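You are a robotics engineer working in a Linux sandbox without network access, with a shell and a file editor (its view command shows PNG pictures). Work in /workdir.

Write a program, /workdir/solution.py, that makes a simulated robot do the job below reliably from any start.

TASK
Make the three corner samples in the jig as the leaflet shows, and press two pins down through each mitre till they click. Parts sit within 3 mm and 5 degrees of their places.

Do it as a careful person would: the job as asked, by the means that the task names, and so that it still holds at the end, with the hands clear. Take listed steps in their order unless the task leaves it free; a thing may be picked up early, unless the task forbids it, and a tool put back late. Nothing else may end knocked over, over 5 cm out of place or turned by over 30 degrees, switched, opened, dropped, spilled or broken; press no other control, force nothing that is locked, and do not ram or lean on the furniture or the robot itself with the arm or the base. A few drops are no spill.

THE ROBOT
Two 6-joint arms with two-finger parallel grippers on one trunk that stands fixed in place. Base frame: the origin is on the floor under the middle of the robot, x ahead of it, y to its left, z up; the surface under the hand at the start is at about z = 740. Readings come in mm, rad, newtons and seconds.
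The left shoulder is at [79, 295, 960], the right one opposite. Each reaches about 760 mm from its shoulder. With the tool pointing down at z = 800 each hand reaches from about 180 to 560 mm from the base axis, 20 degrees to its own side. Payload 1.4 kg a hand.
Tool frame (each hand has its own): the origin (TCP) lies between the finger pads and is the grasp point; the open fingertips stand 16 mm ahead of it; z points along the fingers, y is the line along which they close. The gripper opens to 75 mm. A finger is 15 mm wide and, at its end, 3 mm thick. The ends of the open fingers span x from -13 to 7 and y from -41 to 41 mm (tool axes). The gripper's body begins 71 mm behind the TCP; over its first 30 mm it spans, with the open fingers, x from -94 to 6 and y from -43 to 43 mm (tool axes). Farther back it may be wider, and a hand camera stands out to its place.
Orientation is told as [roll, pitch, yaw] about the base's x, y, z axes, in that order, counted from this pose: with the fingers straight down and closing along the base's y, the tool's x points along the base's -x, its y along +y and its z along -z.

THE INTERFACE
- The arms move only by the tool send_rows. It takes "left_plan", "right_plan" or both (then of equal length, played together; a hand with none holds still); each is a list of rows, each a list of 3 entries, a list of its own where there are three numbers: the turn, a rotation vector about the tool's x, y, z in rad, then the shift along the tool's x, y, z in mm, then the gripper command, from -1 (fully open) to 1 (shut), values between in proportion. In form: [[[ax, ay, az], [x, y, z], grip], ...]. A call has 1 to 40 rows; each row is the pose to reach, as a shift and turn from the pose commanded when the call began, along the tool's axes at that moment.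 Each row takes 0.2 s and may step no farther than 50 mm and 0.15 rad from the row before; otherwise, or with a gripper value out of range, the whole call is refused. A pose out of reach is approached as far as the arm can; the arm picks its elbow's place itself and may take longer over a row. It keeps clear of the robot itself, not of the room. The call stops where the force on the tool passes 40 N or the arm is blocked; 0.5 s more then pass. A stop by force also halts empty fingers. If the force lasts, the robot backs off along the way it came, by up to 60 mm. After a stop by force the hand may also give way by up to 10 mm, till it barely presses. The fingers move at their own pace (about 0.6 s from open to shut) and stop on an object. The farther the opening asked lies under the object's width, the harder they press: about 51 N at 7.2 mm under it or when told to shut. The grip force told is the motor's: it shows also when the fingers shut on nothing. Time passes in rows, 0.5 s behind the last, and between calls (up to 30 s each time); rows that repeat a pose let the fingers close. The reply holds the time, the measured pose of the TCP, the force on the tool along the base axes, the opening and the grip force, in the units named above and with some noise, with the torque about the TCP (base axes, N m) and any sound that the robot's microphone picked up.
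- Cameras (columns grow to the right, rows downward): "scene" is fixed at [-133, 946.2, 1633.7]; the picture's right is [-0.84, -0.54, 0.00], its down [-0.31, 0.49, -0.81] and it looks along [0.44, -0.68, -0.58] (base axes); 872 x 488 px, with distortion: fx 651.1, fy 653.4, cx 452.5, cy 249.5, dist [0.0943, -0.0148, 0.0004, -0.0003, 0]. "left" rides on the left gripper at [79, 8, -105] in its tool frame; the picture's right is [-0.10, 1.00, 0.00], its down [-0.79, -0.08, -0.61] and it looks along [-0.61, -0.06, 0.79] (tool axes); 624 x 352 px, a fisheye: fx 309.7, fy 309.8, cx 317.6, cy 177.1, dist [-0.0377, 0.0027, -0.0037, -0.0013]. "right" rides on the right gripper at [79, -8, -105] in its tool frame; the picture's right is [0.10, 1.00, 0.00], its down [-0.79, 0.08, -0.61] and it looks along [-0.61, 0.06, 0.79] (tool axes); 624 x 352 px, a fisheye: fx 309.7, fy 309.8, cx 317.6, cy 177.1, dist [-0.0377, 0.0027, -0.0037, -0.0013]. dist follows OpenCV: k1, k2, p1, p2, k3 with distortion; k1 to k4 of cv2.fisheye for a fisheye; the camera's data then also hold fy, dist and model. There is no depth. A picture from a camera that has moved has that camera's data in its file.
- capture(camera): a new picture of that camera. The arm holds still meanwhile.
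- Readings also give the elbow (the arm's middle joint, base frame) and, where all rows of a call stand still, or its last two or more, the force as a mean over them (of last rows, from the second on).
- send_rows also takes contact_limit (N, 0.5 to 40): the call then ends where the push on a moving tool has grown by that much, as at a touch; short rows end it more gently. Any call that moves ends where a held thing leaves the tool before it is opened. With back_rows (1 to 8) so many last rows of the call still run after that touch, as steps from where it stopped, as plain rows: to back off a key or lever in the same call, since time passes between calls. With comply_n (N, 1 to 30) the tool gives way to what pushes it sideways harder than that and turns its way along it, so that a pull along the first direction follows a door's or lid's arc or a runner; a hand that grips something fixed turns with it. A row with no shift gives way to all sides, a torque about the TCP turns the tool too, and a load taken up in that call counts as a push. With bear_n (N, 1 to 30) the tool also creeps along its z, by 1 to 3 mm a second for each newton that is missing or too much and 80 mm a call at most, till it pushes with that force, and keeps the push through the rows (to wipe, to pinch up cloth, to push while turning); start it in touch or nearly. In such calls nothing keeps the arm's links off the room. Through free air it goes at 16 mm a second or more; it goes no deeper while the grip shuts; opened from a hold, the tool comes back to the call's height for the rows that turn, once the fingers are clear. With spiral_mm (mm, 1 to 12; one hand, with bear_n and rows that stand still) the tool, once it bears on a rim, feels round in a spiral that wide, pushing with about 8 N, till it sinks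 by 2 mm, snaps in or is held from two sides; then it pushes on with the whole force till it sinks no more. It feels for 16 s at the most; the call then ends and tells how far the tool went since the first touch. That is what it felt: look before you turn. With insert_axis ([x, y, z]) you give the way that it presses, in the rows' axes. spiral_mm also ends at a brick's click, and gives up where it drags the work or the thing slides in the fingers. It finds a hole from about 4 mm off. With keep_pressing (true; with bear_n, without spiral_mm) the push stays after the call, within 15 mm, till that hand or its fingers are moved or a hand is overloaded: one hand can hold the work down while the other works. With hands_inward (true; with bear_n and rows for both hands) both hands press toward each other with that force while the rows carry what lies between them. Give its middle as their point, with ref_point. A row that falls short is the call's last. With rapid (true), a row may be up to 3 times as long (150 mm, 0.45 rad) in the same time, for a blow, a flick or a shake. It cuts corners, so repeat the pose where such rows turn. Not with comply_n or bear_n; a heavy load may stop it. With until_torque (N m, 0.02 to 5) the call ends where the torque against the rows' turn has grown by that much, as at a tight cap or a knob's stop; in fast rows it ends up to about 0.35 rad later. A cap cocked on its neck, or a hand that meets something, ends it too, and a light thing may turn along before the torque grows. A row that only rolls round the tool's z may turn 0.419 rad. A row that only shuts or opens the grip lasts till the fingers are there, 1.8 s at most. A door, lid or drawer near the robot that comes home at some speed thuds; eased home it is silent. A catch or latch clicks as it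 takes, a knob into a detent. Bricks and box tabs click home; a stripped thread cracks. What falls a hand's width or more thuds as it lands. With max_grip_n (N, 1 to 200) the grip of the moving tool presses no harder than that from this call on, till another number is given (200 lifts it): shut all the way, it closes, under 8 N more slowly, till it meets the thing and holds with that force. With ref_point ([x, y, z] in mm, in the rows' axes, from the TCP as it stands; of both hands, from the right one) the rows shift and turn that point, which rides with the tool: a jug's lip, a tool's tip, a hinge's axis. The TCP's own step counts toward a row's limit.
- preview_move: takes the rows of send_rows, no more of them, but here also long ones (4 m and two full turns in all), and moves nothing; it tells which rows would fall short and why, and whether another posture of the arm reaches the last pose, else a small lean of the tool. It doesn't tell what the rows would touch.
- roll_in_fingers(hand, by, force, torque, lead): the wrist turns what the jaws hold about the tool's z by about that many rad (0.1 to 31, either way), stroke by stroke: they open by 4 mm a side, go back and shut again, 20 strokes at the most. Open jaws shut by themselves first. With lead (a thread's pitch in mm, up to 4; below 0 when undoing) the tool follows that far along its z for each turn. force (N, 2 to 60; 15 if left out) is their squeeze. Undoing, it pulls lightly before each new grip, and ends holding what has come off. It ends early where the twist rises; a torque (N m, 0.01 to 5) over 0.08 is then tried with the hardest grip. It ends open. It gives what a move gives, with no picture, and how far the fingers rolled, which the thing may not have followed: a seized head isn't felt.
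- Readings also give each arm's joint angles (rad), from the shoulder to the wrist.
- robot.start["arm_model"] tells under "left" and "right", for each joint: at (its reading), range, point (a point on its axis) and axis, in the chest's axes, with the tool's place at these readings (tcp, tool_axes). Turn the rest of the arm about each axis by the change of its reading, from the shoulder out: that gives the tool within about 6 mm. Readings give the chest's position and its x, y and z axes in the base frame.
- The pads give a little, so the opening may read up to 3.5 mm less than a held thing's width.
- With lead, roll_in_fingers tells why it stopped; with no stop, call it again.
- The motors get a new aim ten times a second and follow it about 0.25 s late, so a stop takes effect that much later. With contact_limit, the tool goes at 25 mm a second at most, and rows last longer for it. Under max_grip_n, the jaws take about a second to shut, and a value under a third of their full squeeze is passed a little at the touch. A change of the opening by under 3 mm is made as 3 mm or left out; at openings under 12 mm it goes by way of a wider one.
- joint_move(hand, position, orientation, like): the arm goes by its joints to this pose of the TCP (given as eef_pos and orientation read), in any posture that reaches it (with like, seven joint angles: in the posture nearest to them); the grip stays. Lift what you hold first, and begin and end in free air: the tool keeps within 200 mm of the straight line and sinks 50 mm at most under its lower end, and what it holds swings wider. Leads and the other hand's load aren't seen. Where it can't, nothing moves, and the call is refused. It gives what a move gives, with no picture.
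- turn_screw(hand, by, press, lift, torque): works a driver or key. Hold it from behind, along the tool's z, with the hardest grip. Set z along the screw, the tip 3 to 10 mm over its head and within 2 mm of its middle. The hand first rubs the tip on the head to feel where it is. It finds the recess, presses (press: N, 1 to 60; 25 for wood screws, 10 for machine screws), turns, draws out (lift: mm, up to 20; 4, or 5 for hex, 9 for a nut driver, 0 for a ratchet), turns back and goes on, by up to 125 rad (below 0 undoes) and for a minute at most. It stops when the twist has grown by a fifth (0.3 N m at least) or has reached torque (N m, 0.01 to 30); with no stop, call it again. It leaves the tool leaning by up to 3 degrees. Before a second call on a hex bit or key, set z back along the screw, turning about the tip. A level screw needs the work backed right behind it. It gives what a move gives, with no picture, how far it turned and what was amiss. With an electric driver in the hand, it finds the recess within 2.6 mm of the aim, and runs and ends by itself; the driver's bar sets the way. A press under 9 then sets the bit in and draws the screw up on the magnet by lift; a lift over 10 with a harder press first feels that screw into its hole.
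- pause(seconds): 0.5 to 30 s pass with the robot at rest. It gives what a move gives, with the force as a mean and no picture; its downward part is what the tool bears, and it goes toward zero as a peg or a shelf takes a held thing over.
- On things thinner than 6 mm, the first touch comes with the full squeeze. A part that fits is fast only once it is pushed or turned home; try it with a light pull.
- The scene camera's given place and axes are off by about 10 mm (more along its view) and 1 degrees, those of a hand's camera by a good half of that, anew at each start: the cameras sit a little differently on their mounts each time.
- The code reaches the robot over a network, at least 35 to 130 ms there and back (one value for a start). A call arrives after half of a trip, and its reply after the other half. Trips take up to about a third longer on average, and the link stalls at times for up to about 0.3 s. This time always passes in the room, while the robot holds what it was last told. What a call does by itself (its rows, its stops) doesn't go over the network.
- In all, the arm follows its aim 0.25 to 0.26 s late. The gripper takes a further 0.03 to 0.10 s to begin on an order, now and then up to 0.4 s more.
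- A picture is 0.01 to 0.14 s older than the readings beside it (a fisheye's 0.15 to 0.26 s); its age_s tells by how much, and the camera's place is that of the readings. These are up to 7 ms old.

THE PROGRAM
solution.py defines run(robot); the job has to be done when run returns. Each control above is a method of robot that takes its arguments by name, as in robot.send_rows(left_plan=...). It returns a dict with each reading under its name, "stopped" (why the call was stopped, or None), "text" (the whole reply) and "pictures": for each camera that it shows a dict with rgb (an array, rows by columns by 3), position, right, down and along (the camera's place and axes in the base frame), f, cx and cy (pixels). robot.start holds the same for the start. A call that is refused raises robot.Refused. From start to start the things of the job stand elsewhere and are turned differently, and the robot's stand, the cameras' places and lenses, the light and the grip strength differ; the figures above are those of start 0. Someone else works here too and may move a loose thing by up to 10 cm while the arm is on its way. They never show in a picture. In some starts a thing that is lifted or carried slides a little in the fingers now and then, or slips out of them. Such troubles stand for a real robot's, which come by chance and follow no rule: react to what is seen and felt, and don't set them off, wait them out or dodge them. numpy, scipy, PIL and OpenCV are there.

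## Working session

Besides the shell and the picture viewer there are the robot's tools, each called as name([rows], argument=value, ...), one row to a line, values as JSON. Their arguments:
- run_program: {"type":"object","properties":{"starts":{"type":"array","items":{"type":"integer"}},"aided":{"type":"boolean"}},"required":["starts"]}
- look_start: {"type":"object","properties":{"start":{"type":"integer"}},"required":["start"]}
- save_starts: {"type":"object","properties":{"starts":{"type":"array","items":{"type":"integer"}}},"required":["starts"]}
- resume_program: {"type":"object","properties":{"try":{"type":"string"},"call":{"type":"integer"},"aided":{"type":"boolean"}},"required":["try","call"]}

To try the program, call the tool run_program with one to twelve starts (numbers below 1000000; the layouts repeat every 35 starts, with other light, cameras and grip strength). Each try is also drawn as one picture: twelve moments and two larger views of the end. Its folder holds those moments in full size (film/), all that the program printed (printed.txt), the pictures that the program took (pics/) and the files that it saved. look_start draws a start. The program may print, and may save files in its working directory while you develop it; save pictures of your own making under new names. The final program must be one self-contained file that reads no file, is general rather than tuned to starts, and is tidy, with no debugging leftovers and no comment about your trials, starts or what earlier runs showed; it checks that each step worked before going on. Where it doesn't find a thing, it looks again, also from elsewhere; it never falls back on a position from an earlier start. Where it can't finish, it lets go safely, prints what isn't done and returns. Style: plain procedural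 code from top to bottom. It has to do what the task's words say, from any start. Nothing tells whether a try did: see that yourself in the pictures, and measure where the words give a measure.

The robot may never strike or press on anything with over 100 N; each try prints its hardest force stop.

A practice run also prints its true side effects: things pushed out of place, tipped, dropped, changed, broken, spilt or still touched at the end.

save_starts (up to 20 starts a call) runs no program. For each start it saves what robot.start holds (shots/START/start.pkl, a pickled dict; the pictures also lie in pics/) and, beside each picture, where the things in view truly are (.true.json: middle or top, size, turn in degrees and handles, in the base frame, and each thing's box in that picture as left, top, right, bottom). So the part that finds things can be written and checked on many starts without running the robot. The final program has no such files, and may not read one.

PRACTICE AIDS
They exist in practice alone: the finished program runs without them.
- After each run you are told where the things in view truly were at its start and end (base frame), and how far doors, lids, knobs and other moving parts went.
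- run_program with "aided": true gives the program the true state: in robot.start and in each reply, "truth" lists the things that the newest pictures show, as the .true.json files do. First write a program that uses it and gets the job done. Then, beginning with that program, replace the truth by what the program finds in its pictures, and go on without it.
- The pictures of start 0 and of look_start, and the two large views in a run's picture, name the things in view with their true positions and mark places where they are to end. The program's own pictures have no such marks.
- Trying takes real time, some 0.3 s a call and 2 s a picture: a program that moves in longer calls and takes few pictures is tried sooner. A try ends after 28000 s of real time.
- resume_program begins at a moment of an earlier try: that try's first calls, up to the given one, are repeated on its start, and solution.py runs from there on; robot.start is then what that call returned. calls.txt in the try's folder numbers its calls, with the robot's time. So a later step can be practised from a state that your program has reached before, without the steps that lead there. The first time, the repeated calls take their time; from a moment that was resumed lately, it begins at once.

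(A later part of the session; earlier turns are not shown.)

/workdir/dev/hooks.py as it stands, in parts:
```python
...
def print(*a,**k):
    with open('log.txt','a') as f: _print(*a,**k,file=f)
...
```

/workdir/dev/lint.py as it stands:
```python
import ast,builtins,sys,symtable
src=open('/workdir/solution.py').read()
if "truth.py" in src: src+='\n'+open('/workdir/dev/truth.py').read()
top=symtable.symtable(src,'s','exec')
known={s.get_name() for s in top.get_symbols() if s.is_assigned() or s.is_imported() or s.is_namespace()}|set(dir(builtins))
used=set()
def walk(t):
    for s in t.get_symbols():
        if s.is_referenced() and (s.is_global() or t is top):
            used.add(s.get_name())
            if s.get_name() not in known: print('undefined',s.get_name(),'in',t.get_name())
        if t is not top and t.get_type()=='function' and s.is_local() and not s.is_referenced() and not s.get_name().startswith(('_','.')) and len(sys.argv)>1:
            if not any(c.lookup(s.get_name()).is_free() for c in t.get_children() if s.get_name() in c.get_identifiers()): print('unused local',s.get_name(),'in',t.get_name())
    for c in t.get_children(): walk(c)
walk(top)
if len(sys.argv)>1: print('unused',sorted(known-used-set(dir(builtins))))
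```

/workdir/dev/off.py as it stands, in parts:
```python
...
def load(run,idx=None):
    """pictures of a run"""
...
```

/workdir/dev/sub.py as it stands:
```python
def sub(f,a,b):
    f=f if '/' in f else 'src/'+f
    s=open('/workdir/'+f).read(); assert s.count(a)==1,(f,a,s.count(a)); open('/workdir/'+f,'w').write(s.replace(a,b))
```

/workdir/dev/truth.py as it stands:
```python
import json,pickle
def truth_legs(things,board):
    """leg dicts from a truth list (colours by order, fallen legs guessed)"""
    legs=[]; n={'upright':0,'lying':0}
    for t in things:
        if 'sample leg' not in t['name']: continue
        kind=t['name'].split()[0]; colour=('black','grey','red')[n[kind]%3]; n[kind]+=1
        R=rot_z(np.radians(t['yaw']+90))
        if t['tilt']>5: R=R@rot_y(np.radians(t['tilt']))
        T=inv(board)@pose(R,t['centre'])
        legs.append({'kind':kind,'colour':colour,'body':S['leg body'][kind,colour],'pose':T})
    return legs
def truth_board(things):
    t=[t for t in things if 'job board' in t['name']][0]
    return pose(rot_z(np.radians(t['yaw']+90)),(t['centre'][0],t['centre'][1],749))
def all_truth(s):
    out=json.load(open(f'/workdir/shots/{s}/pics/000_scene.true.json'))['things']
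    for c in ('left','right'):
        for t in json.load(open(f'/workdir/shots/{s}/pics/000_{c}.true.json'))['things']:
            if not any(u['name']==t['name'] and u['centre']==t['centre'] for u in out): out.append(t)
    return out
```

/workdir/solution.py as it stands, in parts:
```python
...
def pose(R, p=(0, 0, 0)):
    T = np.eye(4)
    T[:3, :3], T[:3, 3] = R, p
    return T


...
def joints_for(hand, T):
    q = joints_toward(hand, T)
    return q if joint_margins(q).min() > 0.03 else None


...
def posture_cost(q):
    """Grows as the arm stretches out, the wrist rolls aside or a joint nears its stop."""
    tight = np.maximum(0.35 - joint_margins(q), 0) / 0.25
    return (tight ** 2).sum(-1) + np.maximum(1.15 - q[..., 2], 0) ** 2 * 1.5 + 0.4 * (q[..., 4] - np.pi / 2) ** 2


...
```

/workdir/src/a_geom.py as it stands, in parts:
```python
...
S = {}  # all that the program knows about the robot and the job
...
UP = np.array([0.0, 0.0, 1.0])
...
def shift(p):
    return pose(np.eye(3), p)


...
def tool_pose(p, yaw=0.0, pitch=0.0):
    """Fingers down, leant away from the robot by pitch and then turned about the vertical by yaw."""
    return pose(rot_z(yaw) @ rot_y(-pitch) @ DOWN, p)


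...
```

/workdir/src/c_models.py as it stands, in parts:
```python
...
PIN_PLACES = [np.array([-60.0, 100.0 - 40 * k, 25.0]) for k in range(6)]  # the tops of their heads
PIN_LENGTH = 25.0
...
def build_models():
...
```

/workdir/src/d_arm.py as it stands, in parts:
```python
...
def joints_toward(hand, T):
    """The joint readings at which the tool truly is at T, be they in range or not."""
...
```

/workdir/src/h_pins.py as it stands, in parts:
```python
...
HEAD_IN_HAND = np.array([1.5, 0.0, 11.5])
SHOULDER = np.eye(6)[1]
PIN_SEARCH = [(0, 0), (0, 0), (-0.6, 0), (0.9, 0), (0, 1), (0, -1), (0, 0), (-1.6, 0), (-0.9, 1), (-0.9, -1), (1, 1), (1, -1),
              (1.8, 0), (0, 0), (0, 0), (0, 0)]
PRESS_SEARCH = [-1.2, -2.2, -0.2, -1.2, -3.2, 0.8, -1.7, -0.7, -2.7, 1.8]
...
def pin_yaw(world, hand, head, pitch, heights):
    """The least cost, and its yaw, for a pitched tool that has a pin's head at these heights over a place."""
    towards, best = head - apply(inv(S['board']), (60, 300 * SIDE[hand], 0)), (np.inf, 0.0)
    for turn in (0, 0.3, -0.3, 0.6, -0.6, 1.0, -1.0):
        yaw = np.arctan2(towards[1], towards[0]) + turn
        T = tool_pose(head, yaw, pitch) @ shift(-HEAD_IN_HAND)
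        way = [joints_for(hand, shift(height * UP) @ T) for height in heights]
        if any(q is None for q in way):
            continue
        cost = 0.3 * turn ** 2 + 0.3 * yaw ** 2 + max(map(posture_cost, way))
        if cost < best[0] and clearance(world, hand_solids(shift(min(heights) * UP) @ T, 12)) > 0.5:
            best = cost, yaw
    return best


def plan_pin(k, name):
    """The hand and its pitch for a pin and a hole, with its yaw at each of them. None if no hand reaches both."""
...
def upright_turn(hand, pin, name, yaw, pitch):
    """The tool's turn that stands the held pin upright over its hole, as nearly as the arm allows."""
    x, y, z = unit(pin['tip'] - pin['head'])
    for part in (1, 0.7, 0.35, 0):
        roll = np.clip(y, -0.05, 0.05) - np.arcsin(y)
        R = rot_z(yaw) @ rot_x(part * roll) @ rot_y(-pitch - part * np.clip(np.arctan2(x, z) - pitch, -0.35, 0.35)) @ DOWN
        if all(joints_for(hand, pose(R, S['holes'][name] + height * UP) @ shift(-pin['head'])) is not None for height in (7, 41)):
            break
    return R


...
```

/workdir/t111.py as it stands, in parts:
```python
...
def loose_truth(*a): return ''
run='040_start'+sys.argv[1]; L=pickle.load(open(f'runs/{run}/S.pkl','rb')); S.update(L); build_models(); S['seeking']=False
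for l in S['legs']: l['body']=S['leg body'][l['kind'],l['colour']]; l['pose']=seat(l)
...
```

```bash
cd /workdir && cat dev/off.py && cat dev/sub.py && cat t131.py && cat exp/e25.py && cat t127.py && ls runs | tail -30
```

```text
import os
os.environ['OMP_NUM_THREADS']=os.environ['OPENBLAS_NUM_THREADS']='1'
import glob,sys,time,pickle,json
exec(compile(''.join(open(f).read() for f in sorted(glob.glob('/workdir/src/*.py'))),'src','exec')); exec(open('/workdir/dev/truth.py').read())
np.set_printoptions(precision=2,suppress=True,linewidth=200); cv2.setNumThreads(1)
class Fake:
    def __init__(s,n): s.start=pickle.load(open(f'/workdir/shots/{n}/start.pkl','rb'))
def load(run,idx=None):
    """pictures of a run"""
    if 'board body' not in S: build_models()
    S.update(jig=EYE,pins=list(PIN_PLACES),leaflet=shift((215,0,0)),failed=[]); pics=[]
    for f in sorted(glob.glob(f'/workdir/runs/{run}/c[0-9]*.pkl')):
        if idx is not None and int(f[-7:-4]) not in idx: continue
        d=pickle.load(open(f,'rb')); p=prepared(d['pic']); p['own']=seen_from(d['mount'],hand_items(EYE,d['gap'])); p['tag']=d['tag']; p['n']=int(f[-7:-4]); p['d']=d
        if d['holds']: p['own']+=seen_from(d['mount'],[(S['leg body'][d['holds']],d['grasp'])])
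        pics.append(p); S['board']=d['board']
    S['legs']=[{'kind':k,'colour':c,'body':S['leg body'][k,c],'pose':None} for k in LEG_AXES for c in LEG_COLOURS]
    return pics
def layout_truth(s):
    th=all_truth(s%35); return truth_legs(th,truth_board(th)),[t for t in th if 'sample leg' in t['name']]
def draw(p,items,scale=1,colour=(0,255,0)):
    im=cv2.resize((255*(p['rgb'][:,:,::-1]/255.)**0.75).astype(np.uint8),None,fx=scale,fy=scale,interpolation=cv2.INTER_CUBIC)
    its=seen_from(p['pose'],items)
    for b,T in its:
        P=apply(T,b['points']); ok=cast(its+p['own'],unit(P))[0]>norm(P)-0.7
        for u,v in (project(p,P[ok])+0.5)*scale-0.5: cv2.circle(im,(int(round(u)),int(round(v))),0,colour,-1)
    return im
def run_truth(run):
    th=pickle.load(open(f'/workdir/runs/{run}/truth.pkl','rb')); return truth_legs(th,truth_board(th)),[t for t in th if 'sample leg' in t['name']]
DEV=dict(n=0); note=lambda *a,**k: None
def extra(): return ''
def mm(x): return np.round(x*[1,1,1,1e3,1e3,1e3],1)

def held_truth(*a): return ''
def sub(f,a,b):
    f=f if '/' in f else 'src/'+f
    s=open('/workdir/'+f).read(); assert s.count(a)==1,(f,a,s.count(a)); open('/workdir/'+f,'w').write(s.replace(a,b))
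import re,glob,sys,pickle,numpy as np
R=[]
for run in sys.argv[1:]:
  for f in sorted(glob.glob('runs/%s_*/log.txt'%run)):
    for n,t in enumerate(open(f).read().split('\npin ')[1:]):
        L=t.split('\n')+['']*5
        for i,l in enumerate(L):
            if 'PIN LOST' in l or 'after' in l: break
            if ' aimed' in l and 'feel' not in L[i+1]:
                w=l.split(); d=pickle.load(open(f[:-7]+'c%03d.pkl'%int(w[2]),'rb')); T=d['pic']['tool']
                dips=[float(re.search(r'\[(.*?)\]',x).group(1).split()[2]) for x in L[i+2:i+5] if ' dip' in x and 'aimed X' not in l]
                R.append((d['q'][2],np.arccos(-T[2,2]),10 if w[1]=='X' else int(w[1]),bool(dips) and dips[-1]<-2.5))
R=np.array(R)
for k,edges in ((0,(0,.45,.55,.65,.75,.85,1,3)),(1,(0,.25,.35,.45,.55,.65,.75,2))):
    for a,b in zip(edges,edges[1:]):
        m=(R[:,k]>=a)&(R[:,k]<b)
        if m.any(): print('q2' if k==0 else 'pitch',a,m.sum(),'attempts %.1f'%R[m,2].mean(),'in %.2f'%R[m,3].mean(),'other %.2f'%R[m,1-k].mean())
_run=run
def run(robot):
    start_dev(robot); t=time.time()
    try: _run(robot)
    except TimeoutError: _print('TIME CAP')
    except Exception:
        import traceback; _print('CRASH',traceback.format_exc()[-500:])
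    finally:
        save_state(); save_sends(); _print('seated',[int(l['seated']) for l in S['legs']],'pinned',len(S['pinned']),'t %.0f'%S['reply']['clock'],'pics',DEV['n'],'cpu %.0f real %.0f'%(time.process_time(),time.time()-t))
        if 'broken off' in open('log.txt').read(): _print('BROKEN OFF')
DEV['cap']=2300
import re,glob,sys,numpy as np
np.set_printoptions(precision=1,suppress=True,linewidth=200)
PS=[(0, 0), (0, 0), (-1.3, 0), (1.3, 0), (0, 1.2), (0, -1.2), (0, 0), (-2.4, 0), (-1.2, 1.2), (-1.2, -1.2),(1.2, 1.2), (1.2, -1.2), (2.4, 0), (0, 0)]
def arr(s): return np.array([float(x) for x in s.split()])
for f in sorted(glob.glob('runs/%s_*/log.txt'%sys.argv[1])):
    txt=open(f).read().split('\npin ')[1:]
    for n,t in enumerate(txt):
        L=t.split('\n'); m=re.search(r"\('(\w+)', array\(\[(.*?)\]",L[0])
        if not m: continue
        pitch,py,yaw=arr(m.group(2).replace(',',' ')); k=-1; out=[]; state=0; feel=False
        for i,l in enumerate(L):
            if 'PIN LOST' in l or 'after' in l: break
            if ' aimed' in l and 'feel' not in L[i+1]:
                k+=1
                if 'aimed X' in l: out.append('X'); continue
                ac=arr(re.search(r'\[(.*?)\]',l).group(1)); c,s=np.cos(yaw),np.sin(yaw); aside=np.array([[c,-s],[s,c]])@PS[k%14]
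                d=[arr(re.search(r'\[(.*?)\]',x).group(1)) for x in L[i+2:i+5] if ' dip' in x]
                if not d: continue
                ok=d[-1][2]<-2.5
                out.append('%s%s d%s'%('IN ' if ok else '',d[0],d[0][:2]-(aside-ac)))
        if len(out)>1: print(f[-11:-8],n,m.group(1)[0],pitch,' | '.join(out).replace('[ ','[').replace('  ',' '))
044_start364
044_start365
044_start366
044_start369
044_start376
044_start383
045_start351
045_start352
045_start357
045_start362
045_start364
045_start366
045_start376
045_start383
046_start353
046_start357
046_start362
046_start364
046_start366
046_start383
046_start385
046_start389
046_start390
046_start393
046_start396
046_start398
047_start353
047_start366
047_start383
047_start385
```

```bash
cd /workdir && grep -n "q\[2\]\|\.\.\., 2\]" src/*.py | head -20 && cat > t132.py <<'EOF'
exec(open('dev/off.py').read())
loose_truth=pin_truth=lambda *a: ''
import sys
for run in sys.argv[1:]:
    st=pickle.load(open(f'runs/{run}/S.pkl','rb'))
    build_models(); S.update(st)
    for l in S['legs']: l['body']=S['leg body'][l['kind'],l['colour']]
    S['pins']=list(PIN_PLACES)
    from_left = sorted(S['holes'], key=lambda name: -S['holes'][name][1])
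    out=[]
    for name in S['holes']:
        k=from_left.index(name); p=plan_pin(k,name)
        if p is None: out.append('None'); continue
        hand,pitch,py,yaw=p
        T=tool_pose(S['holes'][name]+PIN_LENGTH*UP,yaw,pitch)@shift(-HEAD_IN_HAND)
        qs=[joints_toward(hand,shift(h*UP)@T) for h in (-14,4,16)]
        out.append('%s p%.1f y%.2f q2 %.2f/%.2f q3 %.2f'%(hand[0],pitch,yaw,qs[0][2],qs[1][2],qs[1][3]))
    print(run,S['board'][:2,3].round(),' | '.join(out))
EOF
python t132.py $(ls runs | grep ^046)
```

```text
src/a_geom.py:125:    cuff = elbow + A @ rot_y(q[1] + q[2] - np.pi / 2) @ [245, 0, 60]
src/a_geom.py:126:    D = A @ rot_y(q[1] + q[2] + q[3] - np.pi)
src/a_geom.py:149:    return np.stack([s * heading, q1, q2, lean + np.pi - q1 - q2, np.pi / 2 + s * np.arcsin(aside[..., 2] * 0.999999),
src/b_vision.py:96:        t = np.minimum(np.arctan2(r, P[..., 2]), 1.45)
src/b_vision.py:99:        z = np.maximum(P[..., 2], 0.7 * r)
src/d_arm.py:70:    for _ in range(3 if q[2] < 0.9 else 2):
src/d_arm.py:98:    blue = logs[..., 2] - logs[..., 1]
src/e_plan.py:114:    return (tight ** 2).sum(-1) + np.maximum(1.15 - q[..., 2], 0) ** 2 * 1.5 + 0.4 * (q[..., 4] - np.pi / 2) ** 2
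src/f_find.py:164:        shapes.append(best_fill(volume, turns @ R, seed + alongs[:, None] * (turns @ R)[..., 2], height))
src/f_find.py:168:    free = best_fill(volume, R, seed + np.tile(alongs, 10)[:, None] * R[..., 2])
046_start353 [ 532. -134.] r p0.4 y0.12 q2 0.96/0.89 q3 0.94 | r p0.5 y0.34 q2 0.88/0.80 q3 0.87 | l p0.7 y-0.51 q2 1.01/0.95 q3 0.64 | r p0.4 y0.10 q2 0.97/0.90 q3 0.94 | r p0.5 y0.32 q2 0.92/0.84 q3 0.85 | l p0.7 y-0.52 q2 0.96/0.90 q3 0.66
046_start357 [480.  10.] r p0.4 y0.39 q2 0.87/0.79 q3 1.04 | l p0.5 y-0.23 q2 1.08/1.02 q3 0.83 | l p0.3 y-0.31 q2 1.01/0.95 q3 1.08 | r p0.4 y0.37 q2 0.91/0.83 q3 1.02 | l p0.5 y-0.25 q2 1.04/0.98 q3 0.85 | l p0.3 y-0.33 q2 0.99/0.92 q3 1.09
046_start362 [540. -20.] r p0.6 y0.42 q2 1.02/0.96 q3 0.72 | l p0.7 y-0.40 q2 0.97/0.91 q3 0.56 | l p0.5 y-0.20 q2 0.89/0.81 q3 0.86 | r p0.6 y0.41 q2 1.05/0.99 q3 0.70 | l p0.7 y-0.42 q2 0.91/0.85 q3 0.59 | l p0.5 y-0.22 q2 0.86/0.77 q3 0.87
046_start364 [551.  50.] r p0.7 y0.47 q2 0.96/0.90 q3 0.59 | l p0.5 y-0.35 q2 0.84/0.75 q3 0.90 | l p0.4 y-0.13 q2 0.86/0.78 q3 1.00 | r p0.7 y0.45 q2 1.01/0.95 q3 0.56 | l p0.6 y-0.36 q2 1.08/1.02 q3 0.66 | l p0.5 y-0.15 q2 1.11/1.05 q3 0.76
046_start366 [528.  72.] r p0.7 y0.52 q2 1.05/1.00 q3 0.55 | l p0.5 y-0.32 q2 1.01/0.94 q3 0.80 | l p0.4 y-0.09 q2 1.02/0.95 q3 0.91 | r p0.6 y0.51 q2 0.81/0.73 q3 0.80 | l p0.5 y-0.33 q2 0.97/0.90 q3 0.81 | l p0.4 y-0.11 q2 1.01/0.94 q3 0.91
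046_start383 [472. -24.] r p0.4 y0.09 q2 1.05/0.98 q3 0.96 | l p0.5 y-0.54 q2 0.87/0.80 q3 0.92 | l p0.3 y-0.32 q2 0.87/0.79 q3 1.15 | r p0.4 y0.37 q2 1.09/1.03 q3 0.93 | r p0.6 y0.28 q2 1.04/0.98 q3 0.74 | l p0.4 y-0.34 q2 1.10/1.04 q3 0.93
046_start385 [468.  58.] r p0.5 y0.57 q2 0.93/0.86 q3 0.87 | l p0.4 y-0.37 q2 1.05/0.98 q3 0.95 | l p0.3 y-0.12 q2 1.09/1.03 q3 1.04 | r p0.5 y0.56 q2 0.98/0.91 q3 0.85 | l p0.4 y-0.38 q2 1.02/0.94 q3 0.96 | l p0.3 y-0.14 q2 1.08/1.02 q3 1.04
046_start389 [532.  62.] r p0.6 y0.46 q2 0.81/0.73 q3 0.79 | l p0.5 y-0.37 q2 0.89/0.81 q3 0.90 | l p0.4 y-0.15 q2 0.91/0.84 q3 1.00 | r p0.6 y0.45 q2 0.86/0.79 q3 0.77 | l p0.5 y-0.38 q2 0.85/0.77 q3 0.92 | l p0.4 y-0.17 q2 0.90/0.82 q3 1.01
046_start390 [420.  86.] r p0.4 y0.34 q2 1.11/1.05 q3 0.89 | l p0.2 y-0.07 q2 1.09/1.03 q3 1.11 | l p0.1 y-0.09 q2 1.18/1.12 q3 1.16 | r p0.3 y0.33 q2 0.90/0.82 q3 1.10 | l p0.2 y-0.09 q2 1.06/0.99 q3 1.13 | l p0.1 y-0.11 q2 1.17/1.11 q3 1.17
046_start393 [488.  48.] r p0.5 y0.50 q2 1.01/0.94 q3 0.80 | l p0.3 y-0.40 q2 0.94/0.86 q3 1.05 | l p0.2 y-0.17 q2 1.01/0.93 q3 1.12 | r p0.5 y0.48 q2 1.05/0.99 q3 0.78 | l p0.3 y-0.42 q2 0.90/0.81 q3 1.07 | l p0.2 y-0.19 q2 0.99/0.91 q3 1.13
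046_start396 [532. -38.] r p0.5 y0.31 q2 0.88/0.81 q3 0.91 | l p0.6 y-0.52 q2 0.83/0.74 q3 0.78 | l p0.5 y-0.33 q2 1.07/1.00 q3 0.78 | r p0.5 y0.29 q2 0.92/0.85 q3 0.89 | l p0.7 y-0.54 q2 1.07/1.02 q3 0.52 | l p0.5 y-0.34 q2 1.04/0.98 q3 0.79
046_start398 [ 528. -182.] r p0.4 y0.05 q2 0.89/0.81 q3 1.03 | r p0.5 y0.28 q2 0.93/0.86 q3 0.89 | r p0.7 y0.48 q2 0.98/0.92 q3 0.62 | r p0.4 y0.03 q2 0.89/0.81 q3 1.03 | r p0.5 y0.26 q2 0.96/0.89 q3 0.88 | r p0.7 y0.47 q2 1.02/0.96 q3 0.60
```

```bash
cd /workdir && cp -r src src_bak44 && cat > tmp/ed.py <<'EOF'
exec(open('/workdir/dev/sub.py').read())
sub('h_pins.py',"""        cost = 0.3 * turn ** 2 + 0.3 * yaw ** 2 + max(map(posture_cost, way))
""","""        cost = 0.3 * turn ** 2 + 0.3 * yaw ** 2 + max(posture_cost(q) + 20 * max(BENT_ELBOW + 0.3 - q[2], 0) ** 2 for q in way)
""")
sub('h_pins.py',"""        if all(joints_for(hand, pose(R, S['holes'][name] + height * UP) @ shift(-pin['head'])) is not None for height in (7, 41)):
            break
""","""        way = [joints_for(hand, pose(R, S['holes'][name] + height * UP) @ shift(-pin['head'])) for height in (7, 41)]
        if all(q is not None and q[2] > BENT_ELBOW for q in way):
            break
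""")
sub('h_pins.py',"""SHOULDER = np.eye(6)[1]
""","""SHOULDER = np.eye(6)[1]
BENT_ELBOW = 0.6  # a straighter elbow comes to rest too far off its aim for fine work
""")
EOF
python tmp/ed.py && python t132.py 046_start353 046_start364 046_start389 046_start398 046_start390 && python build.py && python dev/lint.py; grep -n "note\|DEV\|truth\|open(" solution.py | head; wc -l solution.py; head -30 solution.py; cat build.py
```

```text
046_start353 [ 532. -134.] r p0.4 y0.12 q2 0.96/0.89 q3 0.94 | r p0.6 y0.34 q2 1.14/1.08 q3 0.62 | l p0.7 y-0.51 q2 1.01/0.95 q3 0.64 | r p0.4 y0.10 q2 0.97/0.90 q3 0.94 | r p0.6 y0.32 q2 1.17/1.11 q3 0.61 | l p0.7 y-0.52 q2 0.96/0.90 q3 0.66
046_start364 [551.  50.] r p0.7 y0.47 q2 0.96/0.90 q3 0.59 | l p0.6 y-0.35 q2 1.11/1.05 q3 0.64 | l p0.5 y-0.13 q2 1.13/1.07 q3 0.76 | r p0.7 y0.45 q2 1.01/0.95 q3 0.56 | l p0.6 y-0.36 q2 1.08/1.02 q3 0.66 | l p0.5 y-0.15 q2 1.11/1.05 q3 0.76
046_start389 [532.  62.] r p0.7 y0.46 q2 1.09/1.04 q3 0.53 | l p0.6 y-0.37 q2 1.14/1.09 q3 0.65 | l p0.5 y-0.15 q2 1.16/1.11 q3 0.77 | r p0.7 y0.45 q2 1.12/1.07 q3 0.51 | l p0.6 y-0.38 q2 1.12/1.06 q3 0.66 | l p0.5 y-0.17 q2 1.15/1.10 q3 0.77
046_start398 [ 528. -182.] r p0.5 y0.05 q2 1.15/1.09 q3 0.79 | r p0.5 y0.28 q2 0.93/0.86 q3 0.89 | r p0.7 y0.48 q2 0.98/0.92 q3 0.62 | r p0.5 y0.03 q2 1.15/1.10 q3 0.79 | r p0.5 y0.26 q2 0.96/0.89 q3 0.88 | r p0.7 y0.47 q2 1.02/0.96 q3 0.60
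046_start390 [420.  86.] r p0.4 y0.34 q2 1.11/1.05 q3 0.89 | l p0.2 y-0.07 q2 1.09/1.03 q3 1.11 | l p0.1 y-0.09 q2 1.18/1.12 q3 1.16 | r p0.4 y0.33 q2 1.15/1.09 q3 0.88 | l p0.2 y-0.09 q2 1.06/0.99 q3 1.13 | l p0.1 y-0.11 q2 1.17/1.11 q3 1.17
2638 solution.py
"""Makes three mitred corner samples in the pinning jig and pins them.

Lengths are in mm. The world frame is the job board's: its origin is the middle of the board's top, x points away
from the robot and y to the robot's left. Every picture of a hand's camera is matched against a solid model of the
board, which tells where the hand truly is; legs and pins are measured in the same pictures.
"""
import cv2
import numpy as np
from scipy.ndimage import correlate, gaussian_filter, map_coordinates, median_filter
from scipy.optimize import least_squares
from scipy.spatial import ConvexHull
from scipy.spatial.transform import Rotation

S = {}  # all that the program knows about the robot and the job
HANDS = ('left', 'right')
SIDE = {'left': 1.0, 'right': -1.0}
OTHER = {'left': 'right', 'right': 'left'}
EYE = np.eye(4)
UP = np.array([0.0, 0.0, 1.0])


# ---------------------------------------------------------------- poses

def rot_x(a):
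    c, s = np.cos(a), np.sin(a)
    return np.array([[1, 0, 0], [0, c, -s], [0, s, c]])


def rot_y(a):
    c, s = np.cos(a), np.sin(a)
import sys,glob
# build.py [experiment.py]  -> solution.py
parts=sorted(glob.glob('/workdir/src/*.py')); s=''.join(open(f).read() for f in parts)
if len(sys.argv)>1:
    s="import os\nos.environ['OMP_NUM_THREADS']=os.environ['OPENBLAS_NUM_THREADS']='1'\n"+s+'\n'+open('/workdir/dev/hooks.py').read()+'\n'+open(sys.argv[1]).read()
else:
    s=''.join(l for l in s.splitlines(True) if not l.lstrip().startswith('note('))
open('/workdir/solution.py','w').write(s); compile(s,'solution.py','exec')
```

run_program(starts=[1015,1022,1041])

```text
start 1015: the program ran to its end; ended at 1257 s after 1036 calls; force stops 0; side effects: none; picture: runs/048_start1015/film.png
truly, at the start (base frame, mm): upright sample leg middle [331.0, 398.0, 799.0], turned -60.0 degrees; lying sample leg middle [460.0, -174.0, 764.0], turned 11.0 degrees; upright sample leg middle [381.0, 197.0, 799.0], turned -26.0 degrees; lying sample leg middle [555.0, -337.0, 764.0], turned 21.0 degrees; upright sample leg middle [633.0, 330.0, 799.0], turned -51.0 degrees; lying sample leg middle [343.0, -95.0, 764.0], turned -7.0 degrees; corner sample job board middle [480.0, 68.0, 757.0], turned -90.0 degrees; pinning jig middle [540.0, 68.0, 798.0], turned -90.0 degrees; keepsake button middle [333.0, 588.0, 750.0], turned -90.0 degrees
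truly, at the end (base frame, mm): upright sample leg middle [539.0, 228.0, 811.0], turned -90.0 degrees; lying sample leg middle [539.0, 193.0, 846.0], turned -90.0 degrees; upright sample leg middle [540.0, 103.0, 811.0], turned -90.0 degrees; lying sample leg middle [540.0, 68.0, 846.0], turned -90.0 degrees; upright sample leg middle [540.0, -22.0, 811.0], turned -90.0 degrees; lying sample leg middle [540.0, -57.0, 846.0], turned -90.0 degrees; corner pin middle [539.0, 236.0, 849.0], turned -92.0 degrees; keepsake button middle [333.0, 588.0, 750.0], turned -90.0 degrees; peg holder middle [333.0, 648.0, 744.0], turned -90.0 degrees; keepsake plate middle [333.0, 688.0, 750.0], turned -90.0 degrees
All three samples are made and pinned.

start 1022: the program ran to its end; ended at 1051 s after 883 calls; force stops 0; side effects: none; picture: runs/048_start1022/film.png
truly, at the start (base frame, mm): upright sample leg middle [397.0, 283.0, 799.0], turned -172.0 degrees; lying sample leg middle [628.0, -58.0, 764.0], turned 101.0 degrees; upright sample leg middle [615.0, 188.0, 799.0], turned 90.0 degrees; lying sample leg middle [350.0, -57.0, 764.0], turned 138.0 degrees; upright sample leg middle [638.0, 142.0, 799.0], turned 116.0 degrees; lying sample leg middle [345.0, -266.0, 764.0], turned 104.0 degrees; corner sample job board middle [480.0, 18.0, 757.0], turned -90.0 degrees; pinning jig middle [540.0, 18.0, 798.0], turned -90.0 degrees
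truly, at the end (base frame, mm): upright sample leg middle [541.0, 178.0, 811.0], turned -90.0 degrees; lying sample leg middle [541.0, 143.0, 846.0], turned -90.0 degrees; upright sample leg middle [541.0, 53.0, 811.0], turned -90.0 degrees; lying sample leg middle [541.0, 18.0, 846.0], turned -90.0 degrees; upright sample leg middle [541.0, -72.0, 811.0], turned -91.0 degrees; lying sample leg middle [541.0, -107.0, 846.0], turned -91.0 degrees; corner pin middle [541.0, 186.0, 849.0], turned -78.0 degrees
All three samples are made and pinned.

start 1041: the program ran to its end; ended at 1297 s after 993 calls; force stops 0; side effects: none; picture: runs/048_start1041/film.png
truly, at the start (base frame, mm): upright sample leg middle [409.0, 140.0, 799.0], turned 124.0 degrees; lying sample leg middle [580.0, -316.0, 764.0], turned 161.0 degrees; upright sample leg middle [296.0, 209.0, 799.0], turned -120.0 degrees; lying sample leg middle [465.0, -371.0, 764.0], turned -102.0 degrees; upright sample leg middle [517.0, 442.0, 799.0], turned 162.0 degrees; lying sample leg middle [237.0, -198.0, 749.0], turned 74.0 degrees; corner sample job board middle [430.0, 18.0, 757.0], turned -90.0 degrees; pinning jig middle [490.0, 18.0, 798.0], turned -90.0 degrees
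truly, at the end (base frame, mm): upright sample leg middle [491.0, 179.0, 811.0], turned -90.0 degrees; lying sample leg middle [491.0, 144.0, 846.0], turned -90.0 degrees; upright sample leg middle [491.0, 54.0, 811.0], turned -90.0 degrees; lying sample leg middle [492.0, 19.0, 846.0], turned -89.0 degrees; upright sample leg middle [492.0, -71.0, 811.0], turned -90.0 degrees; lying sample leg middle [492.0, -106.0, 846.0], turned -90.0 degrees; corner pin middle [491.0, 187.0, 850.0], turned -80.0 degrees
All three samples are made and pinned.
```

```bash
cd /workdir && cp solution.py fallback_048.py && ls runs/048_start1015 runs/048_start1015/film | head -40; grep -c snap runs/048_start1015/calls.txt; tail -3 runs/048_start1015/calls.txt
```

```text
runs/048_start1015:
calls.txt
film
film.png
pics
printed.txt
solution.py

runs/048_start1015/film:
00_0s.png
01_43s.png
02_103s.png
03_155s.png
04_220s.png
05_318s.png
06_404s.png
07_573s.png
08_786s.png
09_968s.png
10_1132s.png
11_1257s.png
0
1034 1251.0 s send_rows
1035 1256.2 s send_rows
1036 1257.0 s joint_move
```

View /workdir/runs/048_start1015/film.png

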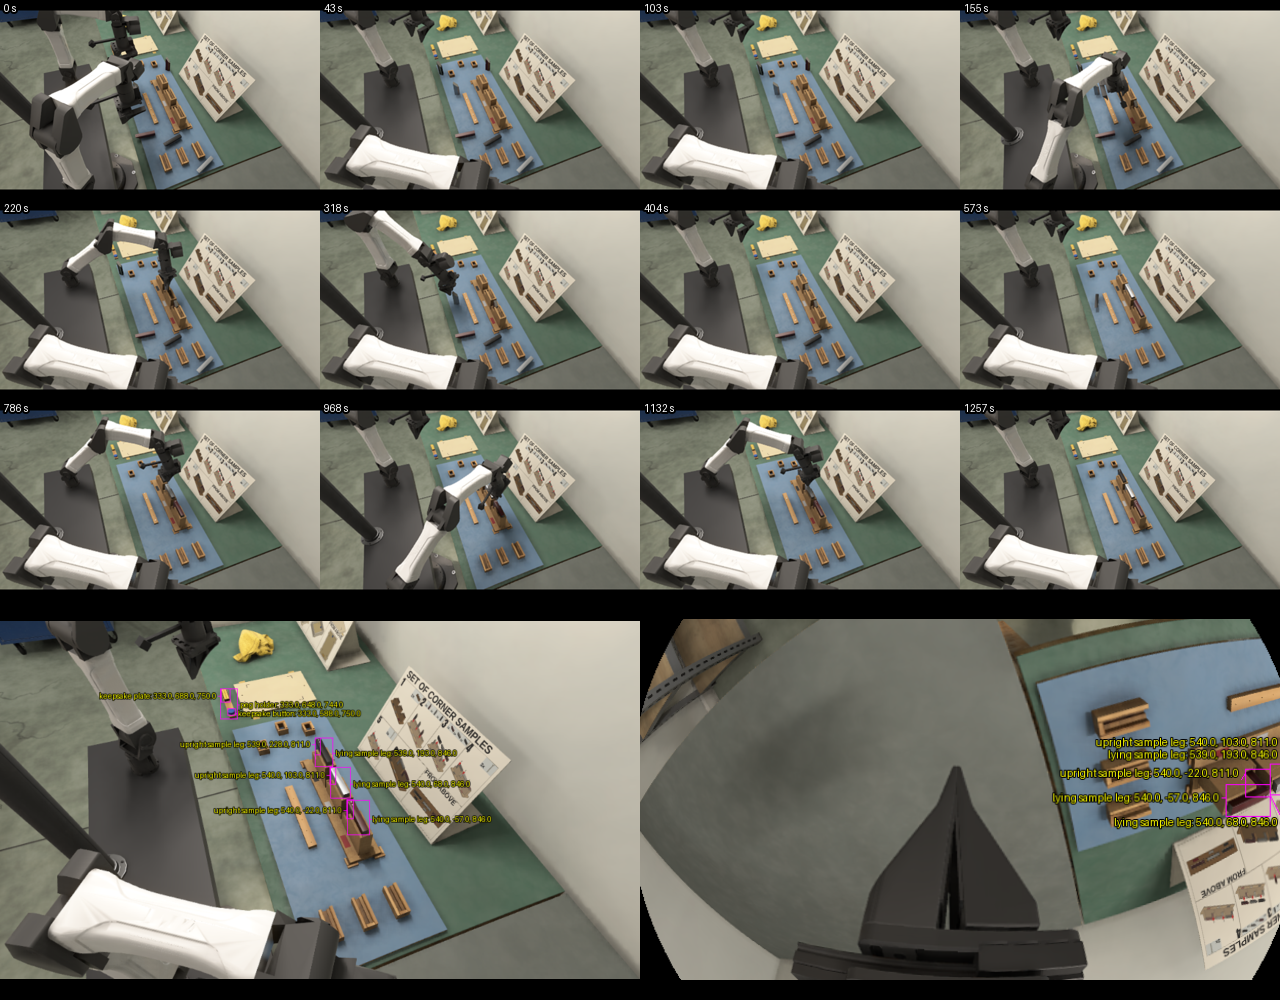

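```bash
cd /workdir && ls -la --time-style=full-iso runs/048_start1015/ runs/048_start1041/ | head -20; ls -la --time-style=full-iso tmp/ed.py; ls runs/048_start1015/pics | wc -l; df -h /workdir | tail -1; cat dev/hooks.py | head -80; python build.py exp/e25.py && python dev/lint.py
```

```text
runs/048_start1015/:
total 1588
drwxr-xr-x   4 agent agent    4096 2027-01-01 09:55:57.696181623 +0000 .
drwxr-xr-x 214 agent agent   12288 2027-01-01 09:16:45.612095656 +0000 ..
-rw-r--r--   1 agent agent   22525 1970-01-01 00:00:00.000000000 +0000 calls.txt
drwxr-xr-x   2 agent agent    4096 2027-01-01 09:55:57.004181598 +0000 film
-rw-r--r--   1 agent agent 1418705 1970-01-01 00:00:00.000000000 +0000 film.png
drwxr-xr-x   2 agent agent   20480 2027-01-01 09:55:01.688219082 +0000 pics
-rw-r--r--   1 agent agent      39 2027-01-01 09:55:21.444180298 +0000 printed.txt
-rw-r--r--   1 agent agent  134930 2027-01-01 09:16:45.624937968 +0000 solution.py

runs/048_start1041/:
total 1500
drwxr-xr-x   4 agent agent    4096 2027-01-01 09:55:53.224181460 +0000 .
drwxr-xr-x 214 agent agent   12288 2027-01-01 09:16:45.612095656 +0000 ..
-rw-r--r--   1 agent agent   21621 1970-01-01 00:00:00.000000000 +0000 calls.txt
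drwxr-xr-x   2 agent agent    4096 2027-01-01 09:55:52.596181437 +0000 film
-rw-r--r--   1 agent agent 1324923 1970-01-01 00:00:00.000000000 +0000 film.png
drwxr-xr-x   2 agent agent   20480 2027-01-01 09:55:01.051095380 +0000 pics
-rw-r--r--   1 agent agent      39 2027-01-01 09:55:17.304180147 +0000 printed.txt
-rw-r--r-- 1 agent agent 826 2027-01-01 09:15:14.388092322 +0000 tmp/ed.py
560
/dev/vda        252G   34G   48G  42% /
import pickle,time,sys
cv2.setNumThreads(1)
np.set_printoptions(precision=2,suppress=True,linewidth=200)
DEV=dict(n=0)
_locate=locate
def locate(hand,picture,strained=False):
    t=time.process_time(); e=tool_now(hand); p=_locate(hand,picture,strained); DEV['n']+=1; DEV['T']=p['tool']; x=offset(p['tool'],e)
    d={k:v for k,v in p.items() if k not in('soft','own')}; a=S[hand]
    pickle.dump(dict(pic=d,hand=hand,tag=DEV.get('tag',''),gap=a['gap'],mount=a['mount'],q=a['q'],holds=a['holds'] and (a['holds'].get('kind'),a['holds'].get('colour')),grasp=a.get('grasp'),board=S['board'],jig=S['jig'],
        legs=[(l['kind'],l['colour'],l['pose']) for l in S['legs']],truth=DEV.get('truth')),open('c%03d.pkl'%DEV['n'],'wb'))
    if DEV.get('v',1): print('  pic',DEV['n'],hand[0],'%.2f %d'%(p['fit']['score'],p['fit']['due']),x[:3],x[3:]*1e3,'%.1fs'%(time.process_time()-t))
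    return p
def capture(camera):
    r=listen(S['robot'].capture(camera=camera)); DEV['truth']=r.get('truth'); dev_board(DEV['truth'])
    if S['reply']['clock']>DEV.get('cap',1e9): raise TimeoutError
    return prepared(r['pictures'][camera])
def deg(T): return Rotation.from_matrix(T[:3,:3]).as_euler('xyz',degrees=True)
def go(hand,T,step=35):
    q=joints_for(hand,T); ok=follow(hand,between(hand,S[hand]['q'],q,step))
    if not ok: print('GO',S['reply']['stopped'],S['reply']['text'][:200])
def extra(): return ' | '.join(l for l in S['reply']['text'].split('\n') if not l.startswith(('left_','right_','chest','clock','left joints','right joints')))
_print=print
def print(*a,**k):
    with open('log.txt','a') as f: _print(*a,**k,file=f)
def resumed(robot,path):
    S.clear(); S.update(pickle.load(open('/workdir/runs/'+path+'/S.pkl','rb'))); S['robot']=robot; S['reply']=robot.start; build_models()
    for l in S['legs']: l['body']=S['leg body'][l['kind'],l['colour']]
def save_state():
    pickle.dump({k:v for k,v in S.items() if k not in('robot','reply')},open('S.pkl','wb'))
def pin_truth(name):
    if not DEV.get('aided'): return ''
    h=np.array([JIG_X,STATION_Y[name[0]]+HOLES_Y[name[1]],SAMPLE_TOP]); ps=[(apply(DEV['B'],t['centre'])-h+(0,0,12.5),t['tilt']) for t in DEV['truth'] or [] if t['name']=='corner pin']
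    ps=[p for p in ps if norm(p[0][:2])<6]
    return '| '+' '.join('%s t%d'%(p.round(1),t) for p,t in ps)
note=print
def mm(x): return np.round(x*[1,1,1,1e3,1e3,1e3],1)
def describe(leg,m):
    T=tools_at(m['from'],m['grasp']); G=tools_at(m['to'],m['grasp'])
    return '%s n%d c%.1f w%.0f skew%.1f from %s %s to %s %s %s'%(m['hand'],m['moves'],m['cost'],m['width'],m['from']['cost'],T[:3,3].round(),T[:3,2],G[:3,3].round(),G[:3,2],'seat%.1f'%m['to']['cost'] if 'seat' in m['to'] else 'rest')
exec(open('/workdir/dev/truth.py').read())
def peek(hand):
    if DEV.get('aided'): DEV['truth']=S['robot'].capture(camera=hand).get('truth')
def legtruth(hand,leg=None):
    if not DEV.get('aided'): return ''
    if hand: peek(hand)
    leg=DEV['leg']=leg or S[hand]['holds'] or DEV['leg']; B=DEV['B']; at=held_pose(hand)[:3,3] if leg['pose'] is None else leg['pose'][:3,3]
    ts=[t for t in DEV['truth'] if leg['kind'] in t['name']]
    if not ts: return 'unseen'
    t=min(ts,key=lambda t:norm(apply(B,t['centre'])-at)); j=[u for u in DEV['truth'] if 'jig' in u['name']]
    return '| true %s y%d t%d %s'%((apply(B,t['centre'])-seat(leg)[:3,3]-(-.4,0,.5)).round().astype(int),t['yaw']+90,t['tilt'],' '.join('JIG %s %d'%((apply(B,u['centre'])-(60,0,49)).round().astype(int),u['tilt']) for u in j if u['tilt'] or norm(apply(B,u['centre'])[:2]-(60,0))>1.5))
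def start_dev(robot):
    DEV['v']=0; dev_board(robot.start.get('truth'))
def dev_board(th):
    if th and 'B' not in DEV and any('board' in t['name'] for t in th): DEV.update(aided=True,B=inv(truth_board(th)))
_send=send; DEV['sends']=[]
def send(hand,aims,**k):
    a=S[hand]; before=(a['aim'].copy(),a['q'].copy()); ok=_send(hand,aims,**k)
    DEV['sends'].append((hand,sys._getframe(1).f_code.co_name,len(aims),*before,a['aim'].copy(),a['q'].copy(),DEV['n'],DEV.get('tag'),a['force'])); return ok
def save_sends(): pickle.dump(DEV['sends'],open('sends.pkl','wb'))

DEV['hole']=('red',0)
def loose_truth(found=None,tool=None,pin=None):
    if not DEV.get('aided'): return ''
    at=found['head']+12.5*found['shank'] if found else apply(tool,(pin['head']+pin['tip'])/2) if pin else DEV['T'][:3,3]
    ts=[(apply(DEV['B'],t['centre']),t) for t in DEV['truth'] or [] if t['name']=='corner pin']
    if not ts: return '| unseen'
    c,t=min(ts,key=lambda x:norm(x[0]-at)); way=found['shank'] if found else tool[:3,:3]@unit(pin['tip']-pin['head']) if pin else UP
    return '| true %s t%d d %s along %.1f est t%.0f'%(c.round(1),t['tilt'],(at-c).round(1),(at-c)@way,np.degrees(np.arccos(-way[2])))
def held_truth(pin):
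    if not DEV.get('aided'): return ''
    tool=DEV['T']; at=apply(tool,(pin['head']+pin['tip'])/2); ts=[(apply(DEV['B'],t['centre']),t) for t in DEV['truth'] or [] if t['name']=='corner pin']
    ts=[x for x in ts if norm(x[0]-at)<15]
    if not ts: return '|'
    c,t=min(ts,key=lambda x:norm(x[0]-at)); return '| err %s t%d est t%.0f'%((at-c).round(1),t['tilt'],np.degrees(np.arccos(-(tool[:3,:3]@unit(pin['tip']-pin['head']))[2])))
```

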